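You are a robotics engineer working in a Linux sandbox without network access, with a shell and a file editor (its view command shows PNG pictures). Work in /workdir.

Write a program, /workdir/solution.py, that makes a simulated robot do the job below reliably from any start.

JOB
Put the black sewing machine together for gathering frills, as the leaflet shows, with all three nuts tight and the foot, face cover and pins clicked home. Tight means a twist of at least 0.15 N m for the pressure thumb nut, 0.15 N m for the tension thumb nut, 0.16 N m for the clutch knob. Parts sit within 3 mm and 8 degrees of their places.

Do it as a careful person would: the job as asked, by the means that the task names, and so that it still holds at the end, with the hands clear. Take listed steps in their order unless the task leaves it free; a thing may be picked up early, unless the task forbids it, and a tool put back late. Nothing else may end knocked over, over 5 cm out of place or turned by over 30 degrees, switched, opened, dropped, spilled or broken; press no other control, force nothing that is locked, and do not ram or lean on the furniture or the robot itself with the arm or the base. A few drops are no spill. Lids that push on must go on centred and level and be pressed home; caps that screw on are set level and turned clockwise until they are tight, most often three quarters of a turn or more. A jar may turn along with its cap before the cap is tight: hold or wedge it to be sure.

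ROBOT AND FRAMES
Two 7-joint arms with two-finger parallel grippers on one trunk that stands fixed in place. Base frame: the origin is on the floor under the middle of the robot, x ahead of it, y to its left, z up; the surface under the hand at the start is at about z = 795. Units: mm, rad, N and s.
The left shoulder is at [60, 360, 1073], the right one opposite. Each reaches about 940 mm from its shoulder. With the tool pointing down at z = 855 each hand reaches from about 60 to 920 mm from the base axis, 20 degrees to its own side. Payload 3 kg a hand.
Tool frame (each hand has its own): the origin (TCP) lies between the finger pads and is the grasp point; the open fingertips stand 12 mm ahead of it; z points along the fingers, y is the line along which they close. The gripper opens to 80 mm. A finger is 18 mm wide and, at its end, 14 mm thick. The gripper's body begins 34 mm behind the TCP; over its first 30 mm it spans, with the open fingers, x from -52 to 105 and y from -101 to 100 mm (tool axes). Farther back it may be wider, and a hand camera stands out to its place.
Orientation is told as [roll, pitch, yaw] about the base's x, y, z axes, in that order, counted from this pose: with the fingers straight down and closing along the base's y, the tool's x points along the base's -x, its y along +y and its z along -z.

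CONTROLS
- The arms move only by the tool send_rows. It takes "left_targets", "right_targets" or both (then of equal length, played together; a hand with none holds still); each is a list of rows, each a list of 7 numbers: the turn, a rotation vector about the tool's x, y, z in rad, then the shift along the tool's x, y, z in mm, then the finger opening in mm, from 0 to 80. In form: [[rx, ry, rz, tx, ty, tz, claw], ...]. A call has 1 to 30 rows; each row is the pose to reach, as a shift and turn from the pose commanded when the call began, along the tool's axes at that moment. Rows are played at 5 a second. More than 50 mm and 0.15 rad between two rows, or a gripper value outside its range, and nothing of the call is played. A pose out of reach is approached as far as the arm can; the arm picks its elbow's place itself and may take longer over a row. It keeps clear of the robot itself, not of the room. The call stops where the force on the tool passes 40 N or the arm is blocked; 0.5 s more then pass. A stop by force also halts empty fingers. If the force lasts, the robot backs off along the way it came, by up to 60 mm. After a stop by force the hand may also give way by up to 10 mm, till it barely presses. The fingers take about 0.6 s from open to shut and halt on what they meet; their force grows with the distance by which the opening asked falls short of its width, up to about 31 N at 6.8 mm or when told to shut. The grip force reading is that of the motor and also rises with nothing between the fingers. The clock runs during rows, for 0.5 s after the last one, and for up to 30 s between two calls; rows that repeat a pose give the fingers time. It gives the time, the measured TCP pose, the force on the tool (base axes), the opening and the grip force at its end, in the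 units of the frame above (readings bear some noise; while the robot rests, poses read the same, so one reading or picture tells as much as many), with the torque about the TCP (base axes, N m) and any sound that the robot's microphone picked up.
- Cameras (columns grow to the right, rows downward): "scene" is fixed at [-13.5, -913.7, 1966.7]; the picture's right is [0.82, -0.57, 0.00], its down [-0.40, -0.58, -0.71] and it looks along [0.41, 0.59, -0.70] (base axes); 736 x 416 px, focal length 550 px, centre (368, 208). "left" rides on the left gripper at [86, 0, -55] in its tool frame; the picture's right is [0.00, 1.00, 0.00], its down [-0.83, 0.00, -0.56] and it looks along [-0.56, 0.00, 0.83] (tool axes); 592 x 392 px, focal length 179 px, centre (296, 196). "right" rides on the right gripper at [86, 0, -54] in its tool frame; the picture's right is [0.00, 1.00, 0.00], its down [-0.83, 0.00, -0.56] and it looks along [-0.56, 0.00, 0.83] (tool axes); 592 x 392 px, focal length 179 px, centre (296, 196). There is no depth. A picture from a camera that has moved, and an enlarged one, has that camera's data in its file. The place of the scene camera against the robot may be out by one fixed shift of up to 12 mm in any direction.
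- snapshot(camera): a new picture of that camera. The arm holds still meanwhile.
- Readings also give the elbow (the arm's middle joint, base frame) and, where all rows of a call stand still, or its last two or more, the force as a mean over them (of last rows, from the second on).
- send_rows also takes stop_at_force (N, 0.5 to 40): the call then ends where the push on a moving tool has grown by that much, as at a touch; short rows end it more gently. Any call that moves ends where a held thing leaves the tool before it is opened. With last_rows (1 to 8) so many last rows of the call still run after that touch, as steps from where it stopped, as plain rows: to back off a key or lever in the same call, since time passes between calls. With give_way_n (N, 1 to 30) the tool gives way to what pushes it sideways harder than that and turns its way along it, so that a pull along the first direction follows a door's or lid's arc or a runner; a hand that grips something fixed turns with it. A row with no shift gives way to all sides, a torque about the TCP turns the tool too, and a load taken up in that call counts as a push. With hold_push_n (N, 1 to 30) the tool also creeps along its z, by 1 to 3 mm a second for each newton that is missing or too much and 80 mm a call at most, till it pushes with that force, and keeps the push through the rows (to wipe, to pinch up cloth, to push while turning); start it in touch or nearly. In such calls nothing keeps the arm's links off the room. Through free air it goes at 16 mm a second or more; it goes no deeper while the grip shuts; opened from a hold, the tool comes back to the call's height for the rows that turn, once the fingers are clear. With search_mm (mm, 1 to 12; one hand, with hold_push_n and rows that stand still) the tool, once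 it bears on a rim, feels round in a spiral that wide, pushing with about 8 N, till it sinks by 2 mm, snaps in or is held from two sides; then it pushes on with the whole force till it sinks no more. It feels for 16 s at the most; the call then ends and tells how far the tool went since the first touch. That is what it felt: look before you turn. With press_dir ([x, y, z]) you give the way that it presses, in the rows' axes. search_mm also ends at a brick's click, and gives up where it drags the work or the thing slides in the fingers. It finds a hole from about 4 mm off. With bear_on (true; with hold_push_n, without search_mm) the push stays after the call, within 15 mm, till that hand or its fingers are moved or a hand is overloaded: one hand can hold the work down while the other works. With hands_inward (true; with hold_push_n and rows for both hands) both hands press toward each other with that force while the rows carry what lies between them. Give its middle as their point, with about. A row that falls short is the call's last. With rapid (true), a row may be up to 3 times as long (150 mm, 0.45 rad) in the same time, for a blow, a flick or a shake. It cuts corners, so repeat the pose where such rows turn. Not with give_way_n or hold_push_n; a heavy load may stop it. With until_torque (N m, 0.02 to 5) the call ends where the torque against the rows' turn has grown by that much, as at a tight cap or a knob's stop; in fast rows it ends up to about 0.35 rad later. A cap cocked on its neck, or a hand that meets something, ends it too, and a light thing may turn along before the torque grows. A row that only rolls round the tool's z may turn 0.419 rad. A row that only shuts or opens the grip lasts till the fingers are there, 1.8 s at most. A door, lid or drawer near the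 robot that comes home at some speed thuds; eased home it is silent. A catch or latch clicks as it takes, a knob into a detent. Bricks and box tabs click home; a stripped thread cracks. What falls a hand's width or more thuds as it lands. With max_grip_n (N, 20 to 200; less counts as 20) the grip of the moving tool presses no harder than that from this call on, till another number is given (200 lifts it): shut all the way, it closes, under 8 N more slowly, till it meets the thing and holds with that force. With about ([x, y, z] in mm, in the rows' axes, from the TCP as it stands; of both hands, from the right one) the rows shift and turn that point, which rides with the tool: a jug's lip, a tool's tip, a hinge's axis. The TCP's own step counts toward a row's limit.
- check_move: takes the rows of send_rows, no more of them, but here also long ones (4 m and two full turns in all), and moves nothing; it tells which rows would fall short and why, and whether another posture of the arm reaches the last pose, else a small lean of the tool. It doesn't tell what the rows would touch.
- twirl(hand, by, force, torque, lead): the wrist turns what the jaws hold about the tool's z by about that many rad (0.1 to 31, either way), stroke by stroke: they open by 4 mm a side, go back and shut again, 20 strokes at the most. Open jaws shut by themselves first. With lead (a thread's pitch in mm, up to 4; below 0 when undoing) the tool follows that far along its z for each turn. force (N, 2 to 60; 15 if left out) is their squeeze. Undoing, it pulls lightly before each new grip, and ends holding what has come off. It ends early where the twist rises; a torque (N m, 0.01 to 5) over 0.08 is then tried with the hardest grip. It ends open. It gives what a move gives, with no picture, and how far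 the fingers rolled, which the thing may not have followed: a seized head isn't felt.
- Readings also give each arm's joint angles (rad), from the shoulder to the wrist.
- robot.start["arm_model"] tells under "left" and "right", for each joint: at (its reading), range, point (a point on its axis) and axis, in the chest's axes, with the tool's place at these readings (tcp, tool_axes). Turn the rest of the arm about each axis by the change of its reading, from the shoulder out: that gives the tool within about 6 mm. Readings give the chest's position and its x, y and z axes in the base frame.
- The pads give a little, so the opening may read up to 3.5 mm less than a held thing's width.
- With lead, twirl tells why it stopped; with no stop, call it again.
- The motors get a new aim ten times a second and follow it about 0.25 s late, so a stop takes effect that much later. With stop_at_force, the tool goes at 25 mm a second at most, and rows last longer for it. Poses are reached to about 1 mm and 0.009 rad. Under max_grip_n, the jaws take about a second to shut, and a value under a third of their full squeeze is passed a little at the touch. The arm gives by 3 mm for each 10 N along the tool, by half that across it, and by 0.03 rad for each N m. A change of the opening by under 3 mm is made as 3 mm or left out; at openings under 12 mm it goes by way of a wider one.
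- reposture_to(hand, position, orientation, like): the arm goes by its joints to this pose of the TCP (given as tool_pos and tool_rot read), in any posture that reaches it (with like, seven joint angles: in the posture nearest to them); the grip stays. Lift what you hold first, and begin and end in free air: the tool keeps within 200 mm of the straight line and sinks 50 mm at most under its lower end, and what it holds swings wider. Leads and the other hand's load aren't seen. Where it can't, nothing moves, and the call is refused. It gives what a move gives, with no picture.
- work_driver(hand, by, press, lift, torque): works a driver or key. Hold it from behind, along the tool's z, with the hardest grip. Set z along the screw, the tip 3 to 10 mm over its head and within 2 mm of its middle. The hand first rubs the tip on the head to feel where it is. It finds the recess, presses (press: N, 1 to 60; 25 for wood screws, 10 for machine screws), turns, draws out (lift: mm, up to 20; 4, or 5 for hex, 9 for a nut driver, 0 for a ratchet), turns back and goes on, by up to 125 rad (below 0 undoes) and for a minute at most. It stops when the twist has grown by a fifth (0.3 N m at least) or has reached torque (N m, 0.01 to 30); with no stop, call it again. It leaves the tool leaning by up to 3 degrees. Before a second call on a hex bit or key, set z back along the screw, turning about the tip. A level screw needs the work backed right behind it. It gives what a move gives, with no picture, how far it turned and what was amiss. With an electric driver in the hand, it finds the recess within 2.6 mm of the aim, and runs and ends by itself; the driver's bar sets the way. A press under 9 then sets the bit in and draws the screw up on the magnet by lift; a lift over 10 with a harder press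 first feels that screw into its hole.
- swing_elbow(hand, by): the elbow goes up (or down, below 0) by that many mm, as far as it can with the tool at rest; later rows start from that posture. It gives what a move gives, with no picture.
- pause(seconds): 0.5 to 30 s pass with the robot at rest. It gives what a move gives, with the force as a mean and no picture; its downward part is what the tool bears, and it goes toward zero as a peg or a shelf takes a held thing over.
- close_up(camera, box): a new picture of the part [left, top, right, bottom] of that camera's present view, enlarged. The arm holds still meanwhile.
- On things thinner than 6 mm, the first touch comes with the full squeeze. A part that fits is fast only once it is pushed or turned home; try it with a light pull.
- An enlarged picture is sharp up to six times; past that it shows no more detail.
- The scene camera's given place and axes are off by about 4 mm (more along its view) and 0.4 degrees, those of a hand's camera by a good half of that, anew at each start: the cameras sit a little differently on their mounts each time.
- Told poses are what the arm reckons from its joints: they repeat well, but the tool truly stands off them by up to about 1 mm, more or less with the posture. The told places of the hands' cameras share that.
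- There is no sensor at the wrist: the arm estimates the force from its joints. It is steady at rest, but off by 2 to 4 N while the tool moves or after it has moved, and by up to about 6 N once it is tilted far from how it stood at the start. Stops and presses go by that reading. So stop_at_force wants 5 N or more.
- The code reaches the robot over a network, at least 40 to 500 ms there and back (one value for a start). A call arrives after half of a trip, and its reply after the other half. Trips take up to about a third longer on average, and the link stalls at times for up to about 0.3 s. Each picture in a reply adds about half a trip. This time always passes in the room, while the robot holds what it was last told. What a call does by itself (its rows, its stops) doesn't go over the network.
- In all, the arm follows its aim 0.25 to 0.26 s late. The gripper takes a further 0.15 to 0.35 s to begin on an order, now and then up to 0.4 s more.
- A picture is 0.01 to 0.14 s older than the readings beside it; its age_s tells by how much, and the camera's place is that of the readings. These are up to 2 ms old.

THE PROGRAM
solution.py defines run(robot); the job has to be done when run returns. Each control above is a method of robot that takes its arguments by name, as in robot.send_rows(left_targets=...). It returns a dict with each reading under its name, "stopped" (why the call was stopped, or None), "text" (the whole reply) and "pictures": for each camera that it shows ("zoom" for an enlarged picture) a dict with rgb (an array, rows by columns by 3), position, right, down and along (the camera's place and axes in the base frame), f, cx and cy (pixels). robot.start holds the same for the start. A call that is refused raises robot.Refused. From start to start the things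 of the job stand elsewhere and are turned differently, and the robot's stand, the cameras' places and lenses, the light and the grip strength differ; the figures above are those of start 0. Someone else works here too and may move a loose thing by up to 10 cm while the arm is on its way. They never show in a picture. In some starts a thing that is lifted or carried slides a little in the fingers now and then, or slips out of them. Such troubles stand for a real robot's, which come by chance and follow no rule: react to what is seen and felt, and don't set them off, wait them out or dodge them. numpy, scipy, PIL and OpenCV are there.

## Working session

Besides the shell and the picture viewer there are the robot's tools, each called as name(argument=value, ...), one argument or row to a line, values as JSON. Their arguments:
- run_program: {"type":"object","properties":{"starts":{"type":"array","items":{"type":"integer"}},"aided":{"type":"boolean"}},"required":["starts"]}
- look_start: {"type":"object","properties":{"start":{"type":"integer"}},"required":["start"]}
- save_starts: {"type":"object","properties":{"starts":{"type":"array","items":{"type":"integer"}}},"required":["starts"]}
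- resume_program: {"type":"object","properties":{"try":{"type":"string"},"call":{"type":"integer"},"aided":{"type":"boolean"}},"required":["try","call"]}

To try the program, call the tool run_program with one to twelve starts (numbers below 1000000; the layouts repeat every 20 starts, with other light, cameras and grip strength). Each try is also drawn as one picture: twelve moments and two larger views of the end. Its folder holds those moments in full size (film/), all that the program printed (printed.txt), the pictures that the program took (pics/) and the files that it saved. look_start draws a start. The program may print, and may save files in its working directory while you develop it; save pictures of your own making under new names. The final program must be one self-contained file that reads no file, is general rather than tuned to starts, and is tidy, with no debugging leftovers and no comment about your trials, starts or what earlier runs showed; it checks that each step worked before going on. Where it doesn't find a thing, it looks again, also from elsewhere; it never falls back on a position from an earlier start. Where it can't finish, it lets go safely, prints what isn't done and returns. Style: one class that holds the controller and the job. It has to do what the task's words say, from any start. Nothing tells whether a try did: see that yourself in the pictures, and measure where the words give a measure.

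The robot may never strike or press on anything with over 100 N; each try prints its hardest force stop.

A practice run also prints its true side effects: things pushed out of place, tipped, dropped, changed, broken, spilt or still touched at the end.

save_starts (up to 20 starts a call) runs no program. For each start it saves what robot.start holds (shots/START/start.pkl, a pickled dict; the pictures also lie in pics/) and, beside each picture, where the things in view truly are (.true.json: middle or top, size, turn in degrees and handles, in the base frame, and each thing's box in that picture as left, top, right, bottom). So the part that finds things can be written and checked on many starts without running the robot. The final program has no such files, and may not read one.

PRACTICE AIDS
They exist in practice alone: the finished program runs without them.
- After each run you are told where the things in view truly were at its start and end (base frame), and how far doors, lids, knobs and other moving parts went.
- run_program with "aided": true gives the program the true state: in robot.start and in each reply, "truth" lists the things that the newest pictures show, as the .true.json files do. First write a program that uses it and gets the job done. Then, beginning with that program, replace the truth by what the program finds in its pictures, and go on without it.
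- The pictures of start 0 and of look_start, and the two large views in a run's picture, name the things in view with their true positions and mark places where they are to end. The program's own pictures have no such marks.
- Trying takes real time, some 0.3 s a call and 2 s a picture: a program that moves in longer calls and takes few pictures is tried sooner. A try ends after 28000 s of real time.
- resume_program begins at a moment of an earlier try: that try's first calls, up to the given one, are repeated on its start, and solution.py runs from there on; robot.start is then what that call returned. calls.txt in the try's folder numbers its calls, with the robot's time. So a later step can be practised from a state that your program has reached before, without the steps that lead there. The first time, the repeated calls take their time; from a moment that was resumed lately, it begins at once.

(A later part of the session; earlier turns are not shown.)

View /workdir/v/a288.png

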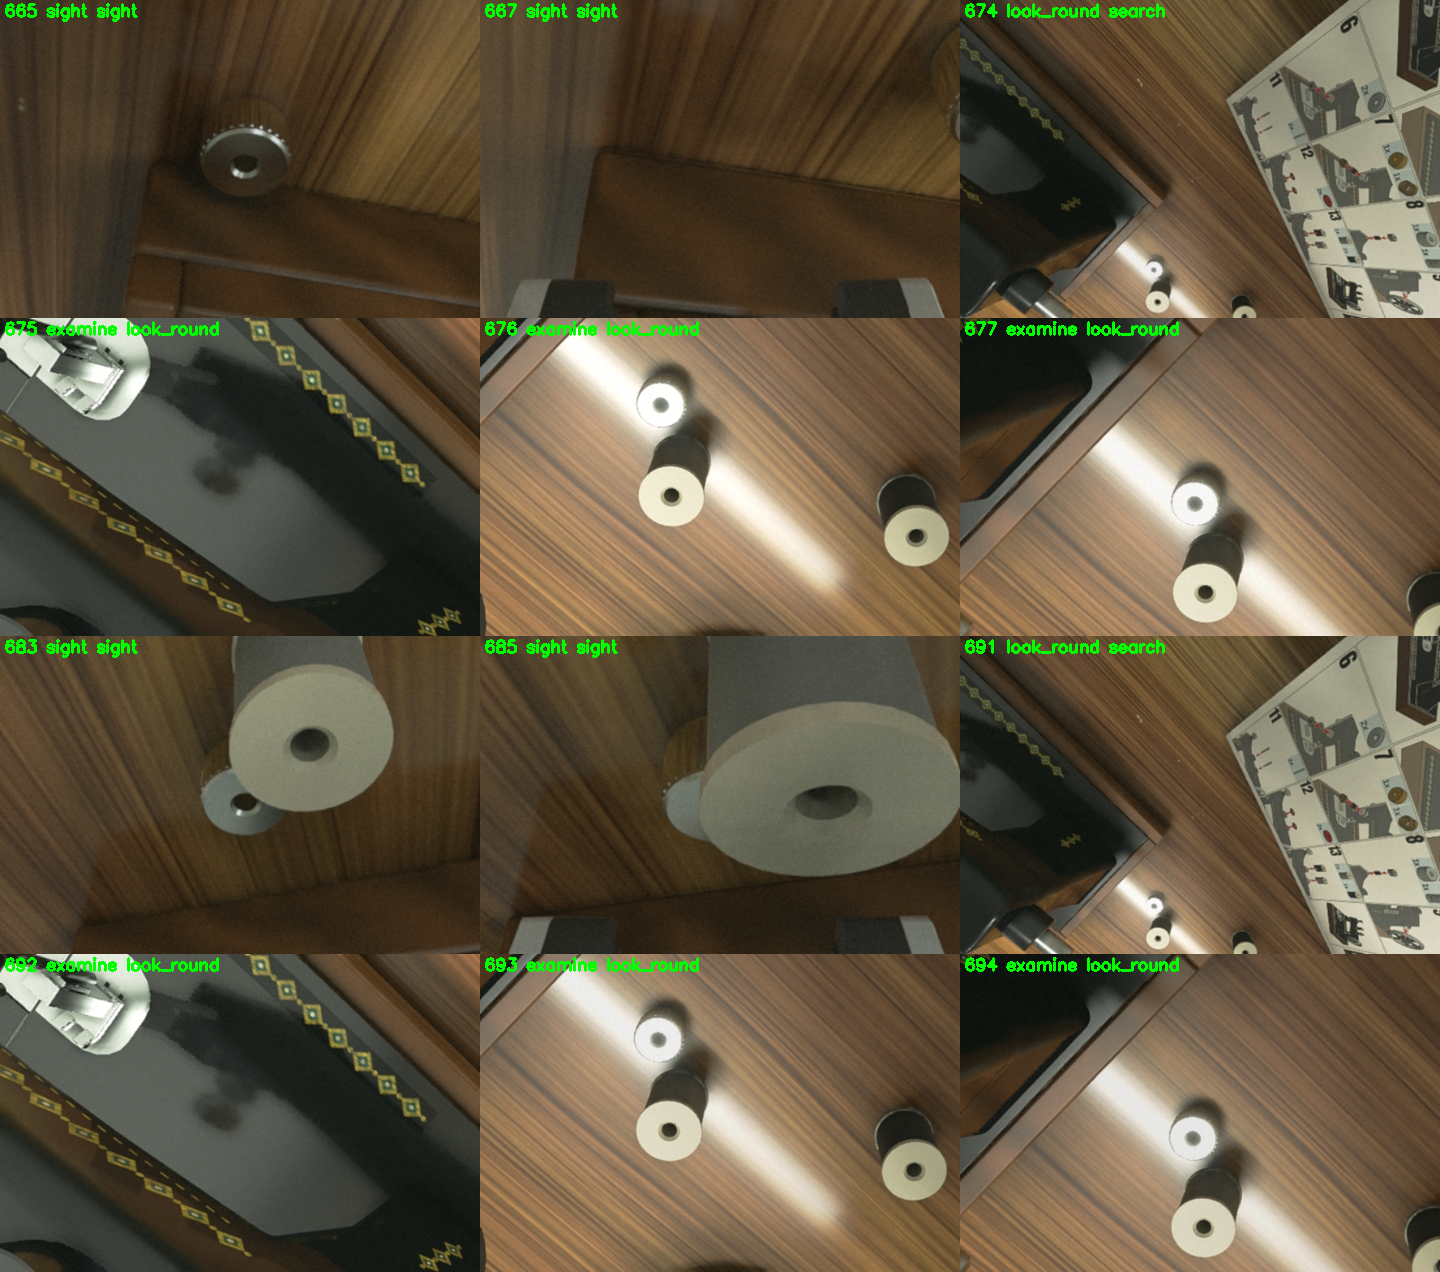

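View /workdir/v/a297.png

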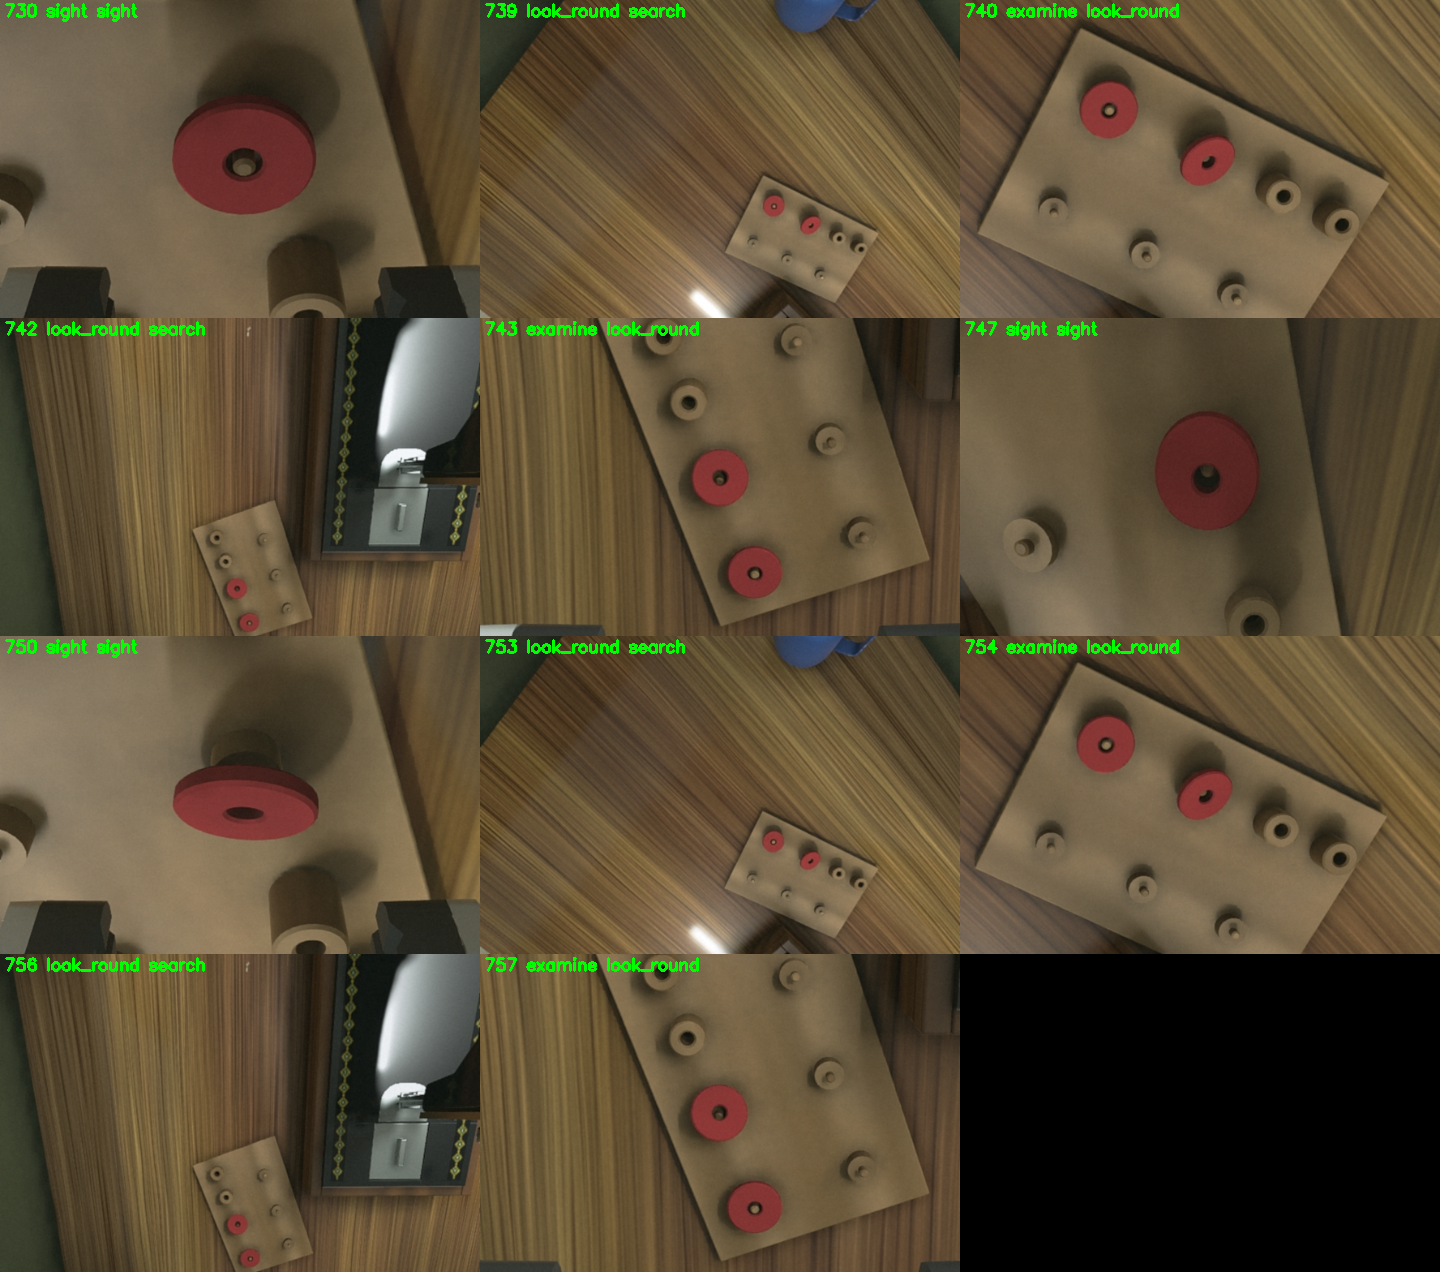

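View /workdir/v/a294.png

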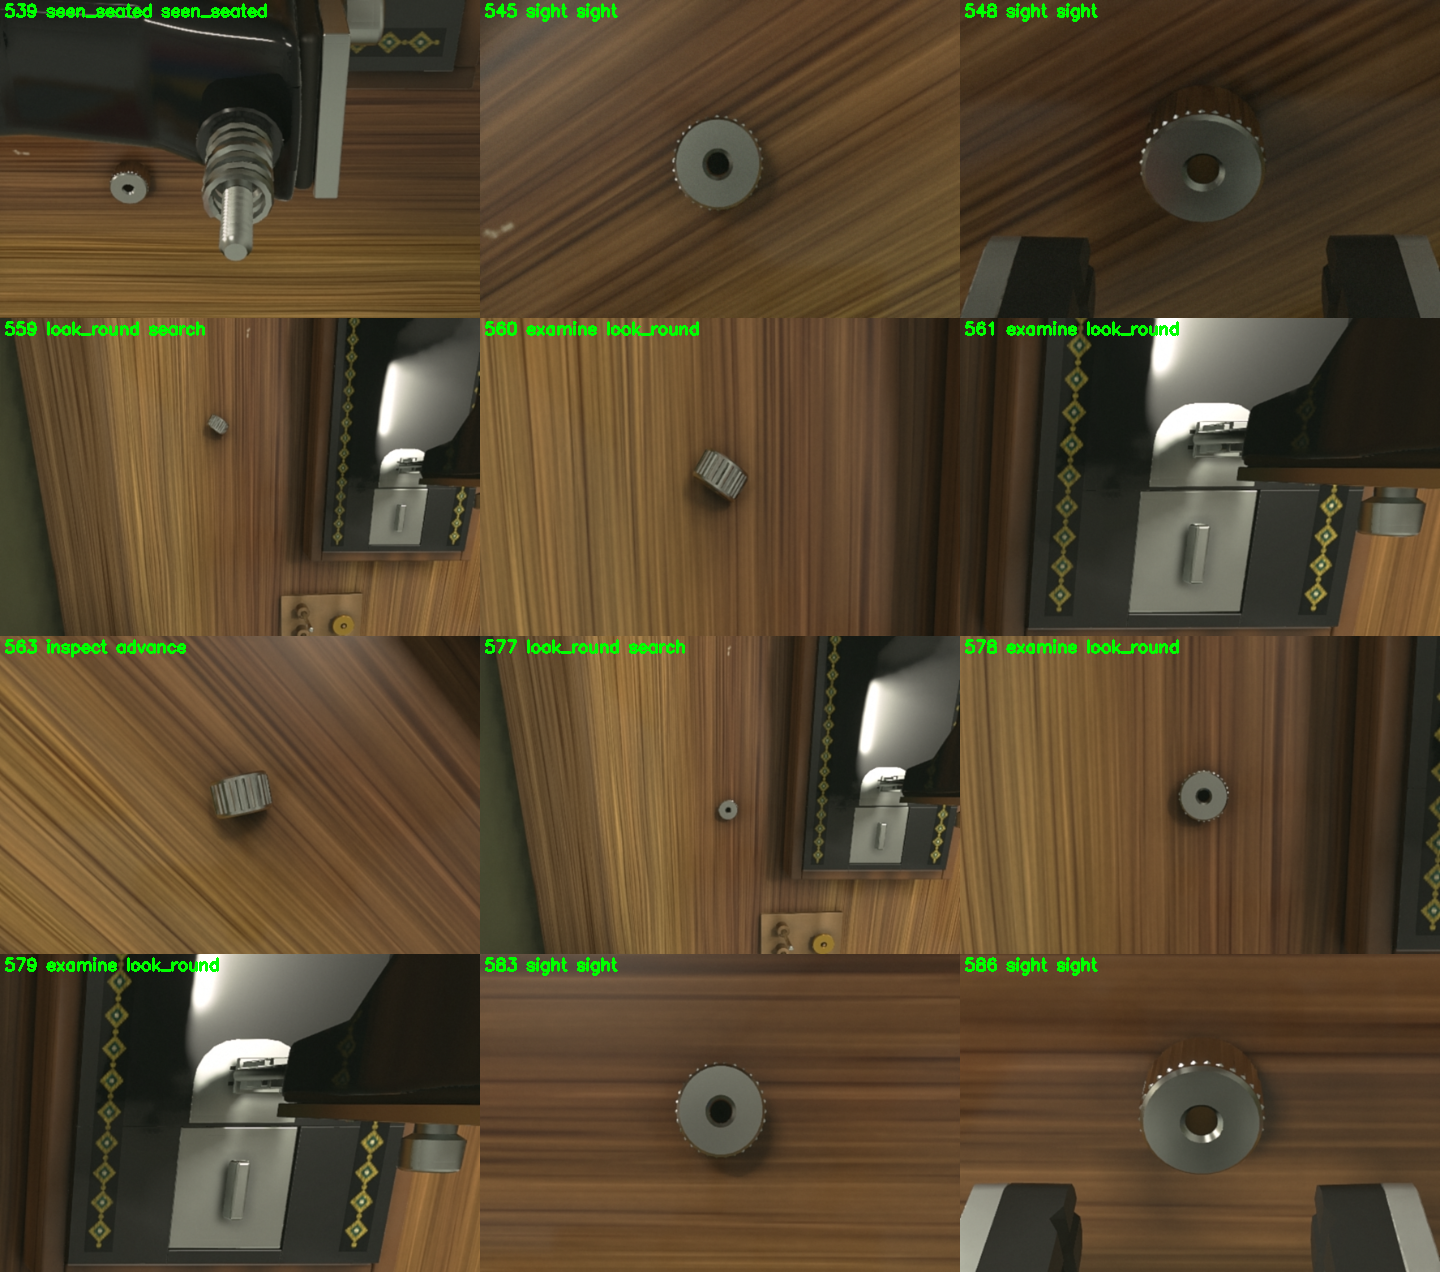

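```bash
cd /workdir; cat src/f_plan.py; sed -n 15,50p src/c_motion.py
```

```text
    # ---------------------------------------------------------------- choosing how to carry a part

    @staticmethod
    def width(name, hold):
        """How wide the part is between the fingers, across it or from end to end."""
        return KINDS[NAMES[name]]["size"][2] if abs(hold[2, 1]) > 0.7 else STEPS[name]["width"]

    def open_width(self, name, hold):
        return min(80, self.width(name, hold) + 14 + self.parts[name].get("spare", 0))

    def rolls(self, name):
        """Whether the part is a round one that lies on its side."""
        return "rolls" in KINDS[self.parts[name]["kind"]]

    def seat(self, name):
        return self.machine @ STEPS[name]["seat"]

    def touchable(self, name):
        """What the fingers may touch when they take the part: itself and what it rests on."""
        pose = self.parts[name]["pose"]
        raised = pose[2, 3] > self.machine[2, 3] + TABLE + 5
        return [name, "room"] + ["tray"] * bool(raised) + ["bed"] * bool(self.on_bed(pose))

    def plan_pick(self, hand, name, hold, spot=None):
        """How the hand gets this hold on the part, where it is or at the spot: cost, way and posture."""
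        part = spot or self.parts[name]
        pose, grip = part["pose"], upright(part) @ hold
        if grip[2, 2] > (-0.45 if "of" in KINDS[part["kind"]] else -0.3):
            return np.inf, None, None
        turns = range(0, 360, KINDS[part["kind"]].get("period", 30 if grip[2, 2] < -0.99 else 15))
        from_front = part["kind"] == "foot" and grip[2, 2] > -0.54
        back = pose @ shift(-45, 0, 45) @ inv(pose) if from_front else shift(z=HOVER)
        tools = [pose @ turn(Z, angle) @ grip for angle in turns]
        with self.supposing(**{name: part}):
            claw, skip = self.open_width(name, hold), self.touchable(name)
            best = self.choose(hand, [[back @ tool, tool] for tool in tools], claw, skip)
            if best[1] is None and self.on_bed(pose) and part["kind"] != "foot":
                return self.choose(hand, [[tool @ shift(z=-HOVER), tool] for tool in tools], claw, skip)
        return best

    def plan_fit(self, hand, name, hold):
        """How the hand takes the part to its seat with this hold: cost, way and posture."""
        step, seat, ways = STEPS[name], self.seat(name), []
        for roll in step.get("rolls", ALL_ROUND):
            home = seat @ shift(z=step.get("ends", 0)) @ turn(Z, roll) @ hold
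            if name == "foot":
                ways.append([seat @ shift(*offset) @ hold for offset in ((-70, 0, 22), (-45, 0, 0), (-5, 0, 0))])
            else:
                stroke = [home @ turn(Z, angle) for angle in (85, 170)] * step.get("screw", False)
                ways.append([shift(*seat[:3, 2] * (step["meets"] + 22 - step.get("ends", 0))) @ home, home, *stroke])
        with self.supposing(**{name: None}):
            return self.choose(hand, ways, step["width"] + 6, ["bed", "machine", *self.done], need=0)

    def takers(self, name, holds=None):
        """The hands and holds that can take the part to its seat, each with its cost, the best first."""
        takers = [(self.plan_fit(hand, name, hold)[0] + self.doubt[hand], hand, hold)
                  for hand in HANDS for hold in holds or STEPS[name]["grasps"]]
        return ranked(takers)[:4]

    def givers(self, name):
        """The hands and holds that can take the standing part away from where it is, the best first."""
        tip, height, givers = KINDS[NAMES[name]]["tip"], KINDS[NAMES[name]]["size"][2], []
        for leans in ((0,), (15, -15), (30, -30), (45, -45), (56, -56)):
            holds = [cornered(tip, height, lean) if tip < 9 else grasp(tip, lean) for lean in leans]
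            if name == "cover":
                holds = [turn(Z, angle) @ hold for hold in holds for angle in range(0, 180, 30)]
            if name in ("plate", "foot") and leans[0]:
                holds += [shift(z=tip) @ turn(X, side) @ shift(z=-tip) @ hold for hold in holds for side in (-10, 10)]
            givers += [(self.plan_pick(hand, name, hold)[0] + self.doubt[hand] + abs(leans[0]) / 30, hand, hold)
                       for hand in HANDS for hold in holds]
            if min(givers, key=cheapest)[0] < 7 and (leans[0] or name != "foot"):
                break
        for bar in (12, 18, 18):
            if min(givers, key=cheapest)[0] > bar:
                givers += [(self.plan_pick(hand, name, hold)[0] + 3, hand, hold)
                           for hand in HANDS for hold in self.awkward_holds(hand, name)]
        return ranked(givers)

    def breed(self, hand, name, claw, shape, vectors=((0, 0, 0),)):
        """Breeds poses of the tool on the part, each with a posture, till hand and arm have the most room.

        Shape makes such poses, and their merit, of a yaw, two leans and a rise. They need room at each vector's end.
        At first the best of each sector of yaw live on, so that no side of the part is given up too soon.
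        """
        low, high = self.arms[hand]["limits"]
        untouchable = self.obstacles(self.touchable(name))
        bounds = np.array([(0, -71, -35, 0), (360, 56, 35, 10)])
        genes = np.c_[self.random.uniform(*bounds, (2000, 4)), self.seeds(2000) + (0, 1, 0, -1, 0, 0, 0)]
        for scatter in 0.88 ** np.arange(24):
            own, q = np.clip(genes[:, :4], *bounds), genes[:, 4:]
            holds, merit = shape(*own.T)
            for vector in vectors:
                tools = shift(*vector) @ self.parts[name]["pose"] @ holds
                q, good = self.solve(hand, tools, q, 12)
                merit = np.min([2 * self.box_gap(*self.hand_balls(hand, tools, fingers=False), self.obstacles()),
                                3 * self.box_gap(*self.hand_balls(hand, tools, claw), untouchable),
                                self.gap(hand, q, with_hand=False), 2 * self.slack(hand, tools) + 2,
                                200 * np.minimum(q - low, high - q).min(1) - 12, np.where(good, merit, -200)], axis=0)
            order = np.argsort(-merit)
            sector = (own[order, 0] % 360 // 45)[:, None] == np.arange(8)
            best = order[sector.cumsum(0)[sector] <= (5 if scatter > 0.25 else 40)][:40]
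            genes = np.tile(np.c_[own, q][best], (8, 1))
            genes[len(best):] += scatter * self.random.normal(0, (15, 10, 6, 2, *[0.3] * 7), (7 * len(best), 11))
        best = best[merit[best] > 6][::10]
        self.found[hand] += list(q[best])
        return holds[best]

    def awkward_holds(self, hand, name):
        """Holds that lean every way, for a part in a tight place."""
        model, half = KINDS[NAMES[name]], STEPS[name]["width"] / 2
        height, lowest = model["size"][2], model["tip"] if name in ("plate", "cover", "wheel") else 0.5

        def shape(yaw, lean, side, rise):
            across, along = np.sin(np.radians(np.abs((side, lean))))
            tip = np.maximum((half + 13) * across + 7 * along + lowest, height - 18) + rise
            holds = leaning(np.round(yaw / 180) * 180 if name in ("plate", "foot") else yaw, lean, side, tip)
            bite = height - tip - half * across
            return holds, np.minimum(6 * bite - 12, 25 - np.maximum(abs(side) / 3, abs(side) - 2))

        return self.breed(hand, name, 2 * half + 14, shape)

    def free_spots(self, name, kind):
        """Where the part, standing or lying as this kind, has room, the middle between the arms first."""
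        places = plane(self.machine @ shift(0, -60, TABLE), (225, 500), 25).reshape(-1, 3)
        radius = np.hypot(*KINDS[kind]["size"][:2])
        keep_free = [box(*spans, self.machine) for spans in WORKING_ROOM]
        room = self.box_gap(places[:, None] + 5 * Z, radius, self.obstacles([name, "room"]) + keep_free)
        cost = np.linalg.norm(places[:, :2] - (430, 0), axis=1) + 6 * np.maximum(0, 70 - room)
        cost[(room < 25) | (apply(inv(self.machine), places)[:, 0] < radius - 230)] = np.inf
        for place in self.shunned:
            cost[np.linalg.norm(places - place, axis=1) < radius + 50] = np.inf
        spots = []
        for k in np.argsort(cost)[:np.isfinite(cost).sum()]:
            if len(spots) < 10 and all(np.linalg.norm(places[k] - spot) > 60 for spot in spots):
                spots.append(places[k])
        poses = [shift(*spot) @ turn(Z, yaw) for spot in spots for yaw in range(0, KINDS[kind].get("period", 1), 45)]
        return [placed(kind, pose) for pose in [self.machine @ spot for spot in BED_SPOTS] * (kind == "foot") + poses]

    def parking_spot(self, hand):
        """A free spot at which the hand can put down what it holds, standing if that can be."""
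        name, hold = self.held[hand]
        for kind in guises(name):
            best = np.inf, None
            for spot in self.free_spots(name, kind):
                best = min(best, (self.plan_pick(hand, name, hold, spot)[0], spot), key=cheapest)
                if best[0] < 4:
                    break
            if best[1]:
                return best[1]
        raise RuntimeError("there is no room to put it down")

    def plan_relay(self, name, kind, takers, givers, limit=np.inf):
        """The hand, hold and spot by which the part gets to where one of the takers can have it as this kind."""
        best = limit, None
        for spot in self.free_spots(name, kind) if takers and givers else []:
            onward = min(fit + self.plan_pick(hand, name, hold, spot)[0] for fit, hand, hold in takers)
            for cost, hand, hold in givers[:8]:
                if cost + onward < best[0]:
                    there = self.plan_pick(hand, name, hold, spot)[0] / 2
                    best = min(best, (cost + there + onward, (hand, hold, spot)), key=cheapest)
            if best[1] and best[0] < givers[0][0] + takers[0][0] + 8:
                break
        return best[1]

    def plan_direct(self, name, takers):
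        """The cost of the best way straight to the seat, and its hand and hold."""
        return min(((fit + self.plan_pick(hand, name, hold)[0], (hand, hold, None)) for fit, hand, hold in takers),
                   key=cheapest, default=(np.inf, None))

    def plan_standing(self, name):
        """The hand and hold that take the part on, and the spot where it is to be taken anew, if it must be."""
        takers = self.takers(name)
        cost, direct = self.plan_direct(name, takers)
        awkward = takers and cost > takers[0][0] + 7
        relay = awkward and self.plan_relay(name, NAMES[name], takers, self.givers(name), cost)
        return relay or cost < np.inf and direct

    @staticmethod
    def lying_hold(part, lean, yaw=0):
        """A hold on a toppled part that keeps the fingers' lower corners off the ground; a pin is held by these."""
        tip = max(KINDS[part["kind"]]["tip"], 0.5 + 9 * np.sin(np.radians(abs(lean))))
        aside = 6.5 * np.sign(lean) * (part["kind"] == "lying pin")
        return inv(upright(part)) @ turn(Z, yaw) @ shift(aside) @ grasp(tip, lean)

    def lying_takers(self, name):
        """The hands and holds that can take the toppled part on, if it lies in the open."""
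        part = self.parts[name]
        if part["kind"] == "lying pin":
            return self.takers(name, [shift(z=16) @ self.lying_hold(part, 0, yaw) for yaw in (0, 180)])
        holds = [self.lying_hold(part, lean, yaw) for yaw in (0, 180) for lean in LYING_LEANS]
        return [(0, hand, hold) for hand in HANDS for hold in holds if hold[2, 2] < -0.7]

    def plan_toppled(self, name):
        """The same for a part that lies. A pin goes straight to its socket; the others are stood up first."""
        part, takers = self.parts[name], self.lying_takers(name)
        pin = part["kind"] == "lying pin"
        holds = [(abs(lean) / 15 * pin, self.lying_hold(part, lean, yaw))
                 for yaw in (0, 90, 180, 270) for lean in LYING_LEANS]
        givers = ranked((cost + self.plan_pick(hand, name, hold)[0] + self.doubt[hand], hand, hold)
                        for hand in HANDS for cost, hold in holds)
        if pin:
            cost, plan = self.plan_direct(name, takers)
            plan = cost < 16 and plan
        else:
            standing = self.takers(name) + [(6, hand, grasp(KINDS[NAMES[name]]["tip"])) for hand in HANDS]
            righting = [(cost, hand, hold) for cost, hand, hold in givers if hold[2, 2] < -0.55]
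            plan = self.plan_relay(name, NAMES[name], standing, righting, 30)
        return plan or self.plan_relay(name, part["kind"], takers, givers)

    def plan_askew(self, name):
        """A relay for a round part that lies in a tight place: taken near an end, or askew so that the fingers turn it.

        The map then shows the part as it will be between the fingers.
        """
        part, options = self.parts[name], []
        end, pin = max(4, KINDS[part["kind"]]["size"][0] - 12), part["kind"] == "lying pin"
        skews, leans = (0, -15, 15, -36, 36, -54, 54, -70, 70), (0, -20, 20, -35, 35, -50, 50)
        for along, skew, lean in product((0, -end, end), skews, leans):
            if abs(skew) <= (15 if abs(lean) > 20 else 70 if pin and not along else 36):
                spare = 50 * np.sin(np.radians(skew)) ** 2
                spot = dict(part, pose=part["pose"] @ shift(along) @ turn(Z, skew), spare=spare)
                hold, cost = self.lying_hold(part, lean), abs(lean) / 12 + abs(skew) / 20 + abs(along) / 20
                options += [(cost + self.plan_pick(hand, name, hold, spot)[0], hand, hold, spot) for hand in HANDS]
        for *giver, spot in ranked(options)[:3]:
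            if plan := self.plan_relay(name, part["kind"], self.lying_takers(name), [giver]):
                self.parts[name] = spot
                return plan
        return None

    def plan(self, name):
        return self.plan_standing(name) if self.parts[name]["kind"] == NAMES[name] else self.plan_toppled(name)

    def plan_drag(self, hand, touch, name, vector):
        """How the shut fingers come to this touch on the part and draw it by the vector: cost, way and posture."""
        tool = self.parts[name]["pose"] @ touch
        ways = [[over, tool, shift(*vector) @ tool] for over in (shift(z=HOVER) @ tool, tool @ shift(z=-HOVER))]
        return self.choose(hand, ways, 0, self.touchable(name))

    def way_into_the_open(self, name):
        """The hand, its touch on the top and the vector that drag a part to where it can be taken."""
        part, options = self.parts[name], []
        x, y, height = KINDS[part["kind"]]["size"]

        def shape(yaw, lean, side, _):
            touches = leaning(yaw, lean, side, 0 * yaw + height)
            corners = np.clip(-5 * touches[:, 2, :2], -1, 1) * (8, 12)
            return touches @ [shift(*-corner) for corner in corners], 30 - np.hypot(lean, side) / 3

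        for vector in np.vstack([rim(length, 0, 12)[:, :3] for length in (45, 75, 105, 135)]):
            course = part["pose"][:3, 3] + 9 * Z + np.outer((0.3, 0.65, 1), vector)
            if self.box_gap(course[None], min(x, y), self.obstacles(self.touchable(name)))[0] > 0:
                spot = placed("disc", shift(*vector) @ part["pose"])
                cost = min(self.plan_pick(hand, name, grasp(5, lean), spot)[0]
                           for hand in HANDS for lean in (0, -20, -40))
                options.append((cost + np.linalg.norm(vector) / 20, vector))
        for _, vector in ranked(options)[:5]:
            for hand in sorted(HANDS, key=lambda hand: -self.slack(hand, part["pose"] @ grasp(0))):
                for touch in self.breed(hand, name, 0, shape, (vector, 0 * vector)):
                    if self.plan_drag(hand, touch, name, vector)[0] < np.inf:
                        return hand, touch, name, vector
        return None

    def blocker(self, name):
        """The loose part close by without which the hands could get at this one."""
        apart = {neighbour: np.linalg.norm((part["pose"] - self.parts[name]["pose"])[:3, 3])
                 for neighbour, part in self.loose().items() if neighbour != name and part["kind"] in LOOSE}
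        for neighbour in sorted(apart, key=apart.get)[:2]:
            with self.supposing(**{neighbour: None}):
                if apart[neighbour] < 140 and self.plan(name):
                    return neighbour
        return None

    def troublesome(self, name):
        """Whether the part stands in the hands' way to the foot's seat, or will be hard to get at later."""
        if self.parts[name]["kind"] not in LOOSE or name == "foot":
            return False
        hold, seat = STEPS["foot"]["grasps"][0], self.seat("foot")
        balls = self.hand_balls("left", [seat @ shift(x, 0, 0) @ hold for x in (-45, -25, -5)], 20, load=False)
        if self.box_gap(*balls, [self.part_box(self.parts[name])]).min() < 8:
            return True
        earlier = list(STEPS)[:list(STEPS).index(name)]
        with self.supposing(**{step: placed(NAMES[step], self.seat(step)) for step in earlier}):
            later = self.givers(name)
        return not later or later[0][0] > 7 and self.givers(name)[0][0] < later[0][0] - 2
        self.lens = {hand: inv(self.tool(hand)) @ camera_pose(self.now["pictures"][hand]) for hand in HANDS}
        self.doubt = {hand: 0 for hand in HANDS}
        self.machine = None
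        self.fixed = dict(stand=[box(*spans) for spans in STAND])
        self.parts = {}
        self.tray = None
        self.overviews = []
        self.last_seen = {}
        self.held = {}
        self.done = []
        self.heard = ""
        self.aim = {}
        self.trail = {hand: [] for hand in HANDS}
        self.found = {hand: [PARK] for hand in HANDS}
        self.barred = {hand: np.zeros((0, 7)) for hand in HANDS}
        self.mishaps = {hand: [] for hand in HANDS}
        self.exits = {hand: [] for hand in HANDS}
        self.pinch = {}
        self.shunned = []
        self.refuted = []
        self.doubted = []
        self.taken = {}
        self.resumed = set()

    # ---------------------------------------------------------------- kinematics

    def read_arm(self, hand):
        """The arm's joints, and balls that cover its links, in the posture of the start."""
        model, chest = self.now["arm_model"][hand], np.array(self.now["chest position"])
        point, axis = model["point"] + chest, unit(model["axis"])
        tool = shift(*(model["tcp"] + chest))
        tool[:3, :3] = Rotation.from_matrix(np.array(model["tool_axes"]).T).as_matrix()
        shoulder, upper, elbow, wrist = point[0], point[2], point[3], point[4]
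        forearm = axis[4] * np.sign(axis[4] @ (wrist - elbow))
        inner = axis[5] * (1 if hand == "right" else -1)
        balls = [(0, shoulder - Z * d, 70) for d in (90, 170, 250)]
```

```bash
cd /workdir; python3 - <<'E'
import re,glob,collections
for nut in ('pressure_nut','tension_nut','knob'):
    ds=[];nt=collections.Counter()
    for f in sorted(glob.glob('runs/03[0-5]_*/trace.txt')+glob.glob('runs/02[5-9]_*/trace.txt')):
        if '035_start294' in f: continue
        for l in open(f):
            if f'fit {nut} ' in l and ' T' in l:
                pre=l.split(' T')[0]; m=re.findall(r'\((\S+) (\S+) (\S+)\|',pre)
                if m: ds.append((float(m[-1][2]),f[5:17],len(re.findall(r' T\d',l))))
                nt[len(re.findall(r' T\d',l))]+=1
    ds.sort(); print(nut,len(ds),ds[:7],ds[-2:],sorted(nt.items()))
E
grep -l "lying pressure_nut\|lying tension_nut" runs/0[23]*/trace.txt | tr '\n' ' '; grep -c "get tight" runs/0[23]*/printed.txt | grep -v ":0"; grep -h "RESULT" runs/035*/trace.txt | awk '{print $6}' | sort | uniq -c; grep "RESULT" runs/035*/trace.txt | grep -v True | cut -c1-90; grep -A12 "dropped pin 2" runs/035_start302/trace.txt | cut -c1-420
```

```text
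pressure_nut 40 [(6.4, '033_start273', 5), (6.5, '025_start222', 4), (6.5, '025_start228', 5), (6.5, '026_start220', 4), (6.5, '033_start270', 4), (6.6, '028_start256', 4), (6.7, '033_start272', 4)] [(7.9, '025_start230', 6), (9.0, '035_start286', 4)] [(4, 33), (5, 5), (6, 1), (7, 1)]
tension_nut 43 [(4.8, '025_start230', 4), (5.1, '025_start237', 4), (5.2, '026_start231', 4), (5.2, '028_start246', 4), (5.3, '028_start259', 4), (5.4, '025_start235', 4), (5.4, '026_start230', 4)] [(7.6, '025_start228', 4), (7.8, '035_start297', 4)] [(4, 42), (5, 1)]
knob 37 [(6.7, '034_start278', 4), (7.4, '025_start227', 4), (7.4, '034_start285', 4), (7.7, '035_start299', 4), (7.9, '028_start253', 4), (7.9, '034_start275', 4), (7.9, '034_start282', 4)] [(10.0, '028_start241', 4), (10.2, '025_start225', 4)] [(3, 2), (4, 35)]
runs/024_start217/trace.txt runs/025_start224/trace.txt runs/025_start230/trace.txt runs/026_start220/trace.txt runs/031_start256/trace.txt runs/034_start280/trace.txt runs/035_start288/trace.txt runs/035_start294/trace.txt runs/025_start224/printed.txt:1
runs/025_start230/printed.txt:1
runs/035_start294/printed.txt:16
     12 1
      4 2
      3 False
      1 LOST
     32 True
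runs/035_start287/trace.txt:#667 1268s == RESULT short_spring False 428
runs/035_start287/trace.txt:#899 1775s == RESULT wheel LOST
runs/035_start289/trace.txt:#873 1486s == RESULT long_spring False 379
runs/035_start292/trace.txt:#322 621s == RESULT reel 1 False 408
runs/035_start302/trace.txt:#343 631s == RESULT pin 2 False 421
runs/035_start302/trace.txt:#517 983s == RESULT pin 1 False 415
runs/035_start303/trace.txt:#750 1490s == RESULT foot False 401
runs/035_start303/trace.txt:#824 1767s == RESULT reel 1 False 421
#173 305s == dropped pin 2 [233.1, 10.8, 120.6]
#173 305s !! advance pin 2 RuntimeError dropped
#173 305s >> search pin 2 [233.1, 10.8, 120.6]
#177 310s >> found lying pin [245.4, 82.2, -60.3] 0.7 
#179 316s    inspect [244.7, 83.0, -60.3]
#189 339s pick pin 2 l lean90 [244.7, 83.0, -60.3] o 4.4
#207 375s    fit pin 2 l stop(-0.3 0.0 16.1|1 1 -1) S3(0.0 -1.5 1.5|1 -0 1) stop(-0.2 -1.6 1.4|1 -0 1) P(3.1 -1.8 -9.6|2 2 22) P(3.6 -1.9 -21.1|4 0 27) P(3.5 -1.9 -21.2|3 1 30) P(3.5 -1.9 -21.2|3 2 30)
#207 375s !! advance pin 2 RuntimeError it did not click home
#226 408s    put pin 2 [26.1, -334.2, -60.3]
#231 418s    inspect [6.4, -353.3, -60.3]
#242 443s pick pin 2 r lean90 [6.4, -353.3, -60.3] o 4.4
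#260 475s    fit pin 2 r stop(2.1 -0.3 6.3|-0 -1 0) P(5.3 -1.2 -12.4|-0 -3 17) P(5.0 -0.8 -20.1|-2 -7 29) P(5.1 -0.7 -20.1|-2 -8 31) P(5.0 -0.7 -20.1|-3 -8 31)
#260 475s !! advance pin 2 RuntimeError it did not click home
```

```bash
cd /workdir; for r in 025_start224 025_start230; do grep -B4 -A7 "get tight" runs/$r/trace.txt | cut -c1-200; echo; done; grep -A16 "dropped long_spring" runs/035_start289/trace.txt | cut -c1-170; grep -A14 "dropped reel 1" runs/035_start303/trace.txt | cut -c1-170;  grep -A14 "dropped short_spring" runs/035_start287/trace.txt | cut -c1-170; grep -B1 -A9 "pick long_spring" runs/035_start297/trace.txt | cut -c1-170 | head -14; grep -A8 "def cornered\|def grasp" src/a_head.py
```

```text
#352 645s pick short_spring r lean0 [-200.5, 190.1, -60.3] [0.84 0.7 0d] [0.67 0.5 39d] o 15.9
#367 669s    fit short_spring r stop(-0.8 0.2 0.7|0 -3 0) free(-0.2 -0.4 48.0|-0 -2 -1)
#382 693s pick tension_nut r lean0 [-170.7, -75.1, -60.3] [0.61 0.4 13d] [0.73 0.3 39d] o 26.1
#405 994s    fit tension_nut r stop(0.5 -0.1 7.2|0 -3 -0) T12.5(0.2 0.0 5.8|-0 -1 -0) T12.5(-0.1 0.0 4.4|0 -3 -1) T12.5(0.1 -0.0 3.8|1 -3 -1) T5.9(3.5 -0.2 8.1|-1 -3 -1) U(stop roll 0.01 M -0.11>-0.07
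#405 994s !! advance tension_nut RuntimeError it does not get tight
#407 997s !! advance tension_nut RuntimeError it slipped out of the fingers
#407 997s >> search tension_nut [-80.1, 72.8, 118.2]
#451 1100s >> found lying tension_nut [249.8, -97.8, -60.3] 0.42
#451 1100s !! advance tension_nut RuntimeError no arm can take it to its seat
#451 1100s >> search tension_nut [249.8, -97.8, -60.3]
#492 1180s >> found lying tension_nut [26.7, -261.6, -60.3] 0.5
#492 1180s !! advance tension_nut RuntimeError no arm can take it to its seat

#481 940s pick long_spring l lean0 [-86.1, -282.0, -60.3] [0.62 2.9 18d] [0.61 1.6 37d] o 13.3
#491 960s    fit long_spring l stop(0.6 0.0 1.5|0 0 1) free(-0.1 0.5 55.4|-0 1 1)
#505 979s pick pressure_nut l lean0 [-185.7, -64.4, -60.3] [0.97 2.3 0d] [0.76 0.9 38d] o 23.7
#521 1392s    fit pressure_nut l stop(0.7 -0.6 7.9|1 -1 1) T12.5(0.6 0.2 6.7|-1 1 1) T12.5(0.3 -0.3 4.9|-0 1 0) T12.5(1.1 -0.4 4.6|0 0 1) T12.5(0.7 0.4 3.6|0 -0 1) T10.6(2.1 1.0 4.3|0 1 0) T4.2(1.0 0.
#521 1392s !! advance pressure_nut RuntimeError it does not get tight
#523 1399s !! advance pressure_nut RuntimeError it slipped out of the fingers
#523 1399s >> search pressure_nut [0.2, 73.8, 255.8]
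#558 1464s >> found lying pressure_nut [35.9, -379.2, -60.3] 0.47
#564 1499s pick pressure_nut r lean42 [35.9, -379.2, -60.3] [0.75 20.4 31d] o 37.6
#564 1499s !! advance pressure_nut RuntimeError it has been moved
#564 1499s !! advance pressure_nut RuntimeError no arm can take it to its seat
#564 1499s >> search pressure_nut [24.1, -362.6, -60.3]

#746 1284s == dropped long_spring [220.0, 169.2, 20.1]
#746 1284s !! advance long_spring RuntimeError dropped
#746 1284s >> search long_spring [220.0, 169.2, 20.1]
#762 1316s >> found lying long_spring [-243.9, 35.8, -60.3] 0.54 
#766 1328s    inspect False
#766 1328s !! advance long_spring RuntimeError it is not where it seemed to lie
#766 1328s >> search long_spring [220.0, 169.2, 20.1]
#784 1368s >> found long_spring [59.2, -331.8, -60.3] 0.46 
#790 1380s pick long_spring r lean0 [59.2, -331.8, -60.3] [0.50 16.9 12d] o 26.7
#790 1380s !! advance long_spring RuntimeError it has been moved
#796 1385s pick long_spring r lean0 [67.3, -317.0, -60.3] [0.40 8.1 18d] o 26.7
#796 1385s !! advance long_spring RuntimeError it has been moved
#804 1392s pick long_spring r lean0 [59.3, -317.8, -60.3] [0.45 1.3 18d] [0.37 14.0 38d] o 26.7
#804 1392s !! advance long_spring RuntimeError it is not quite where it seemed to be
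#812 1409s pick long_spring r lean45 [53.6, -305.4, -60.3] [0.36 27.5 0d] o 26.7
#812 1409s !! advance long_spring RuntimeError it has been moved
#818 1417s pick long_spring r lean0 [68.6, -328.4, -60.3] [0.48 13.0 12d] o 26.7
#769 1520s == dropped reel 1 [95.9, -92.0, 168.7]
#769 1520s !! advance reel 1 RuntimeError dropped
#769 1520s >> search reel 1 [95.9, -92.0, 168.7]
#772 1525s >> found lying reel [202.1, -106.0, -60.3] 0.78 
#775 1538s    inspect [200.9, -106.7, -60.3]
#775 1538s    askew False 0.0
#784 1591s >> drag reel 1 r [200.9, -106.7, -60.3] [ -68. -117.    0.] [133.1, -223.4, -60.3]
#786 1594s    inspect False
#786 1594s !! advance reel 1 RuntimeError it is not where it seemed to lie
#786 1594s >> search reel 1 [95.9, -92.0, 168.7]
#789 1596s >> found lying reel [192.1, -115.3, -60.3] 0.78 
#792 1609s    inspect [190.9, -115.8, -60.3]
#792 1609s    askew False 0.0
#801 1664s >> drag reel 1 r [190.9, -115.8, -60.3] [ -68. -117.    0.] [123.1, -232.5, -60.3]
#804 1668s    inspect False
#505 956s == dropped short_spring [-97.0, 1.9, 60.5]
#505 956s !! advance short_spring RuntimeError dropped
#505 956s >> search short_spring [-97.0, 1.9, 60.5]
#517 980s >> found lying short_spring [-197.4, -44.3, -60.3] 0.68 
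#519 987s    inspect [-197.8, -42.0, -60.3]
#531 1014s       >> send_rows left the force on the tool passed its limit at 40 N (th  [-206.3, -38.0, -45.3]
#535 1019s pick short_spring l lean20 [-197.8, -42.0, -60.3] o 12.9
#550 1047s !! advance short_spring RuntimeError it is not where it was
#550 1047s >> search short_spring [-75.2, 365.2, -64.3]
#560 1064s >> found lying short_spring [-75.6, 365.9, -60.3] 0.63 
#562 1070s    inspect [-75.5, 366.5, -60.3]
#573 1094s pick short_spring l lean30 [-75.5, 366.5, -60.3] o 18.6
#590 1123s !! advance short_spring RuntimeError it is not where it was
#590 1123s >> search short_spring [-74.8, 365.0, -59.6]
#600 1140s >> found lying short_spring [-72.1, 365.1, -60.3] 0.65 
#82 163s make_room long_spring
#91 185s pick long_spring r lean15 [-131.1, 45.4, -60.3] [0.67 0.8 32d] [0.54 6.2 50d] o 27.0
#91 185s !! bring_out long_spring RuntimeError it is not quite where it seemed to be
#91 185s make_room long_spring
#97 194s pick long_spring r lean15 [-138.0, 45.8, -60.3] [0.61 6.9 25d] o 27.0
#97 194s !! bring_out long_spring RuntimeError it has been moved
#97 194s make_room long_spring
#105 203s pick long_spring r lean15 [-131.2, 45.1, -60.3] [0.72 0.2 20d] [0.51 6.6 49d] o 27.0
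#105 203s !! bring_out long_spring RuntimeError it is not quite where it seemed to be
#121 238s pick case l lean20 [-43.5, 244.5, -60.3] [0.80 1.3 18d] [0.78 0.4 52d] o 29.4
#132 255s    fit case l free(0.5 0.4 -1.8|-0 0 3) free(-0.5 1.5 27.9|-0 0 -0)
#147 280s pick bobbin l lean15 [-237.8, 155.0, -60.3] [0.75 0.6 16d] [0.78 0.4 48d] o 18.3
#159 299s    fit bobbin l stop(0.3 -0.4 1.6|-0 0 1) free(-0.5 -1.2 31.5|-1 1 -1)
#174 322s pick plate l lean15 [-190.6, 313.4, -60.3] [0.89 1.2 17d] [0.75 0.5 48d] o 7.4
def grasp(tip, lean=0):
    """The tool's pose in a part's frame, with the fingertips so high and the hand leaning to -x."""
    return shift(0, 0, tip) @ turn(Y, -lean) @ DOWN @ shift(0, 0, -12)


def cornered(tip, height, lean):
    """Such a pose with the fingers' lower corners so high, and placed to bear on the middle of a flat part."""
    angle = np.radians(max(abs(lean), 1e-6))
    aside = max(0, 9 * np.cos(angle) + 3 - (height - tip - 0.5) / np.tan(angle))
    return shift(aside * np.sign(lean)) @ grasp(tip + 9 * np.sin(angle), lean)


def leaning(yaw, lean, side, tip):
    """Many such poses, which are also turned and lean sideways."""
```

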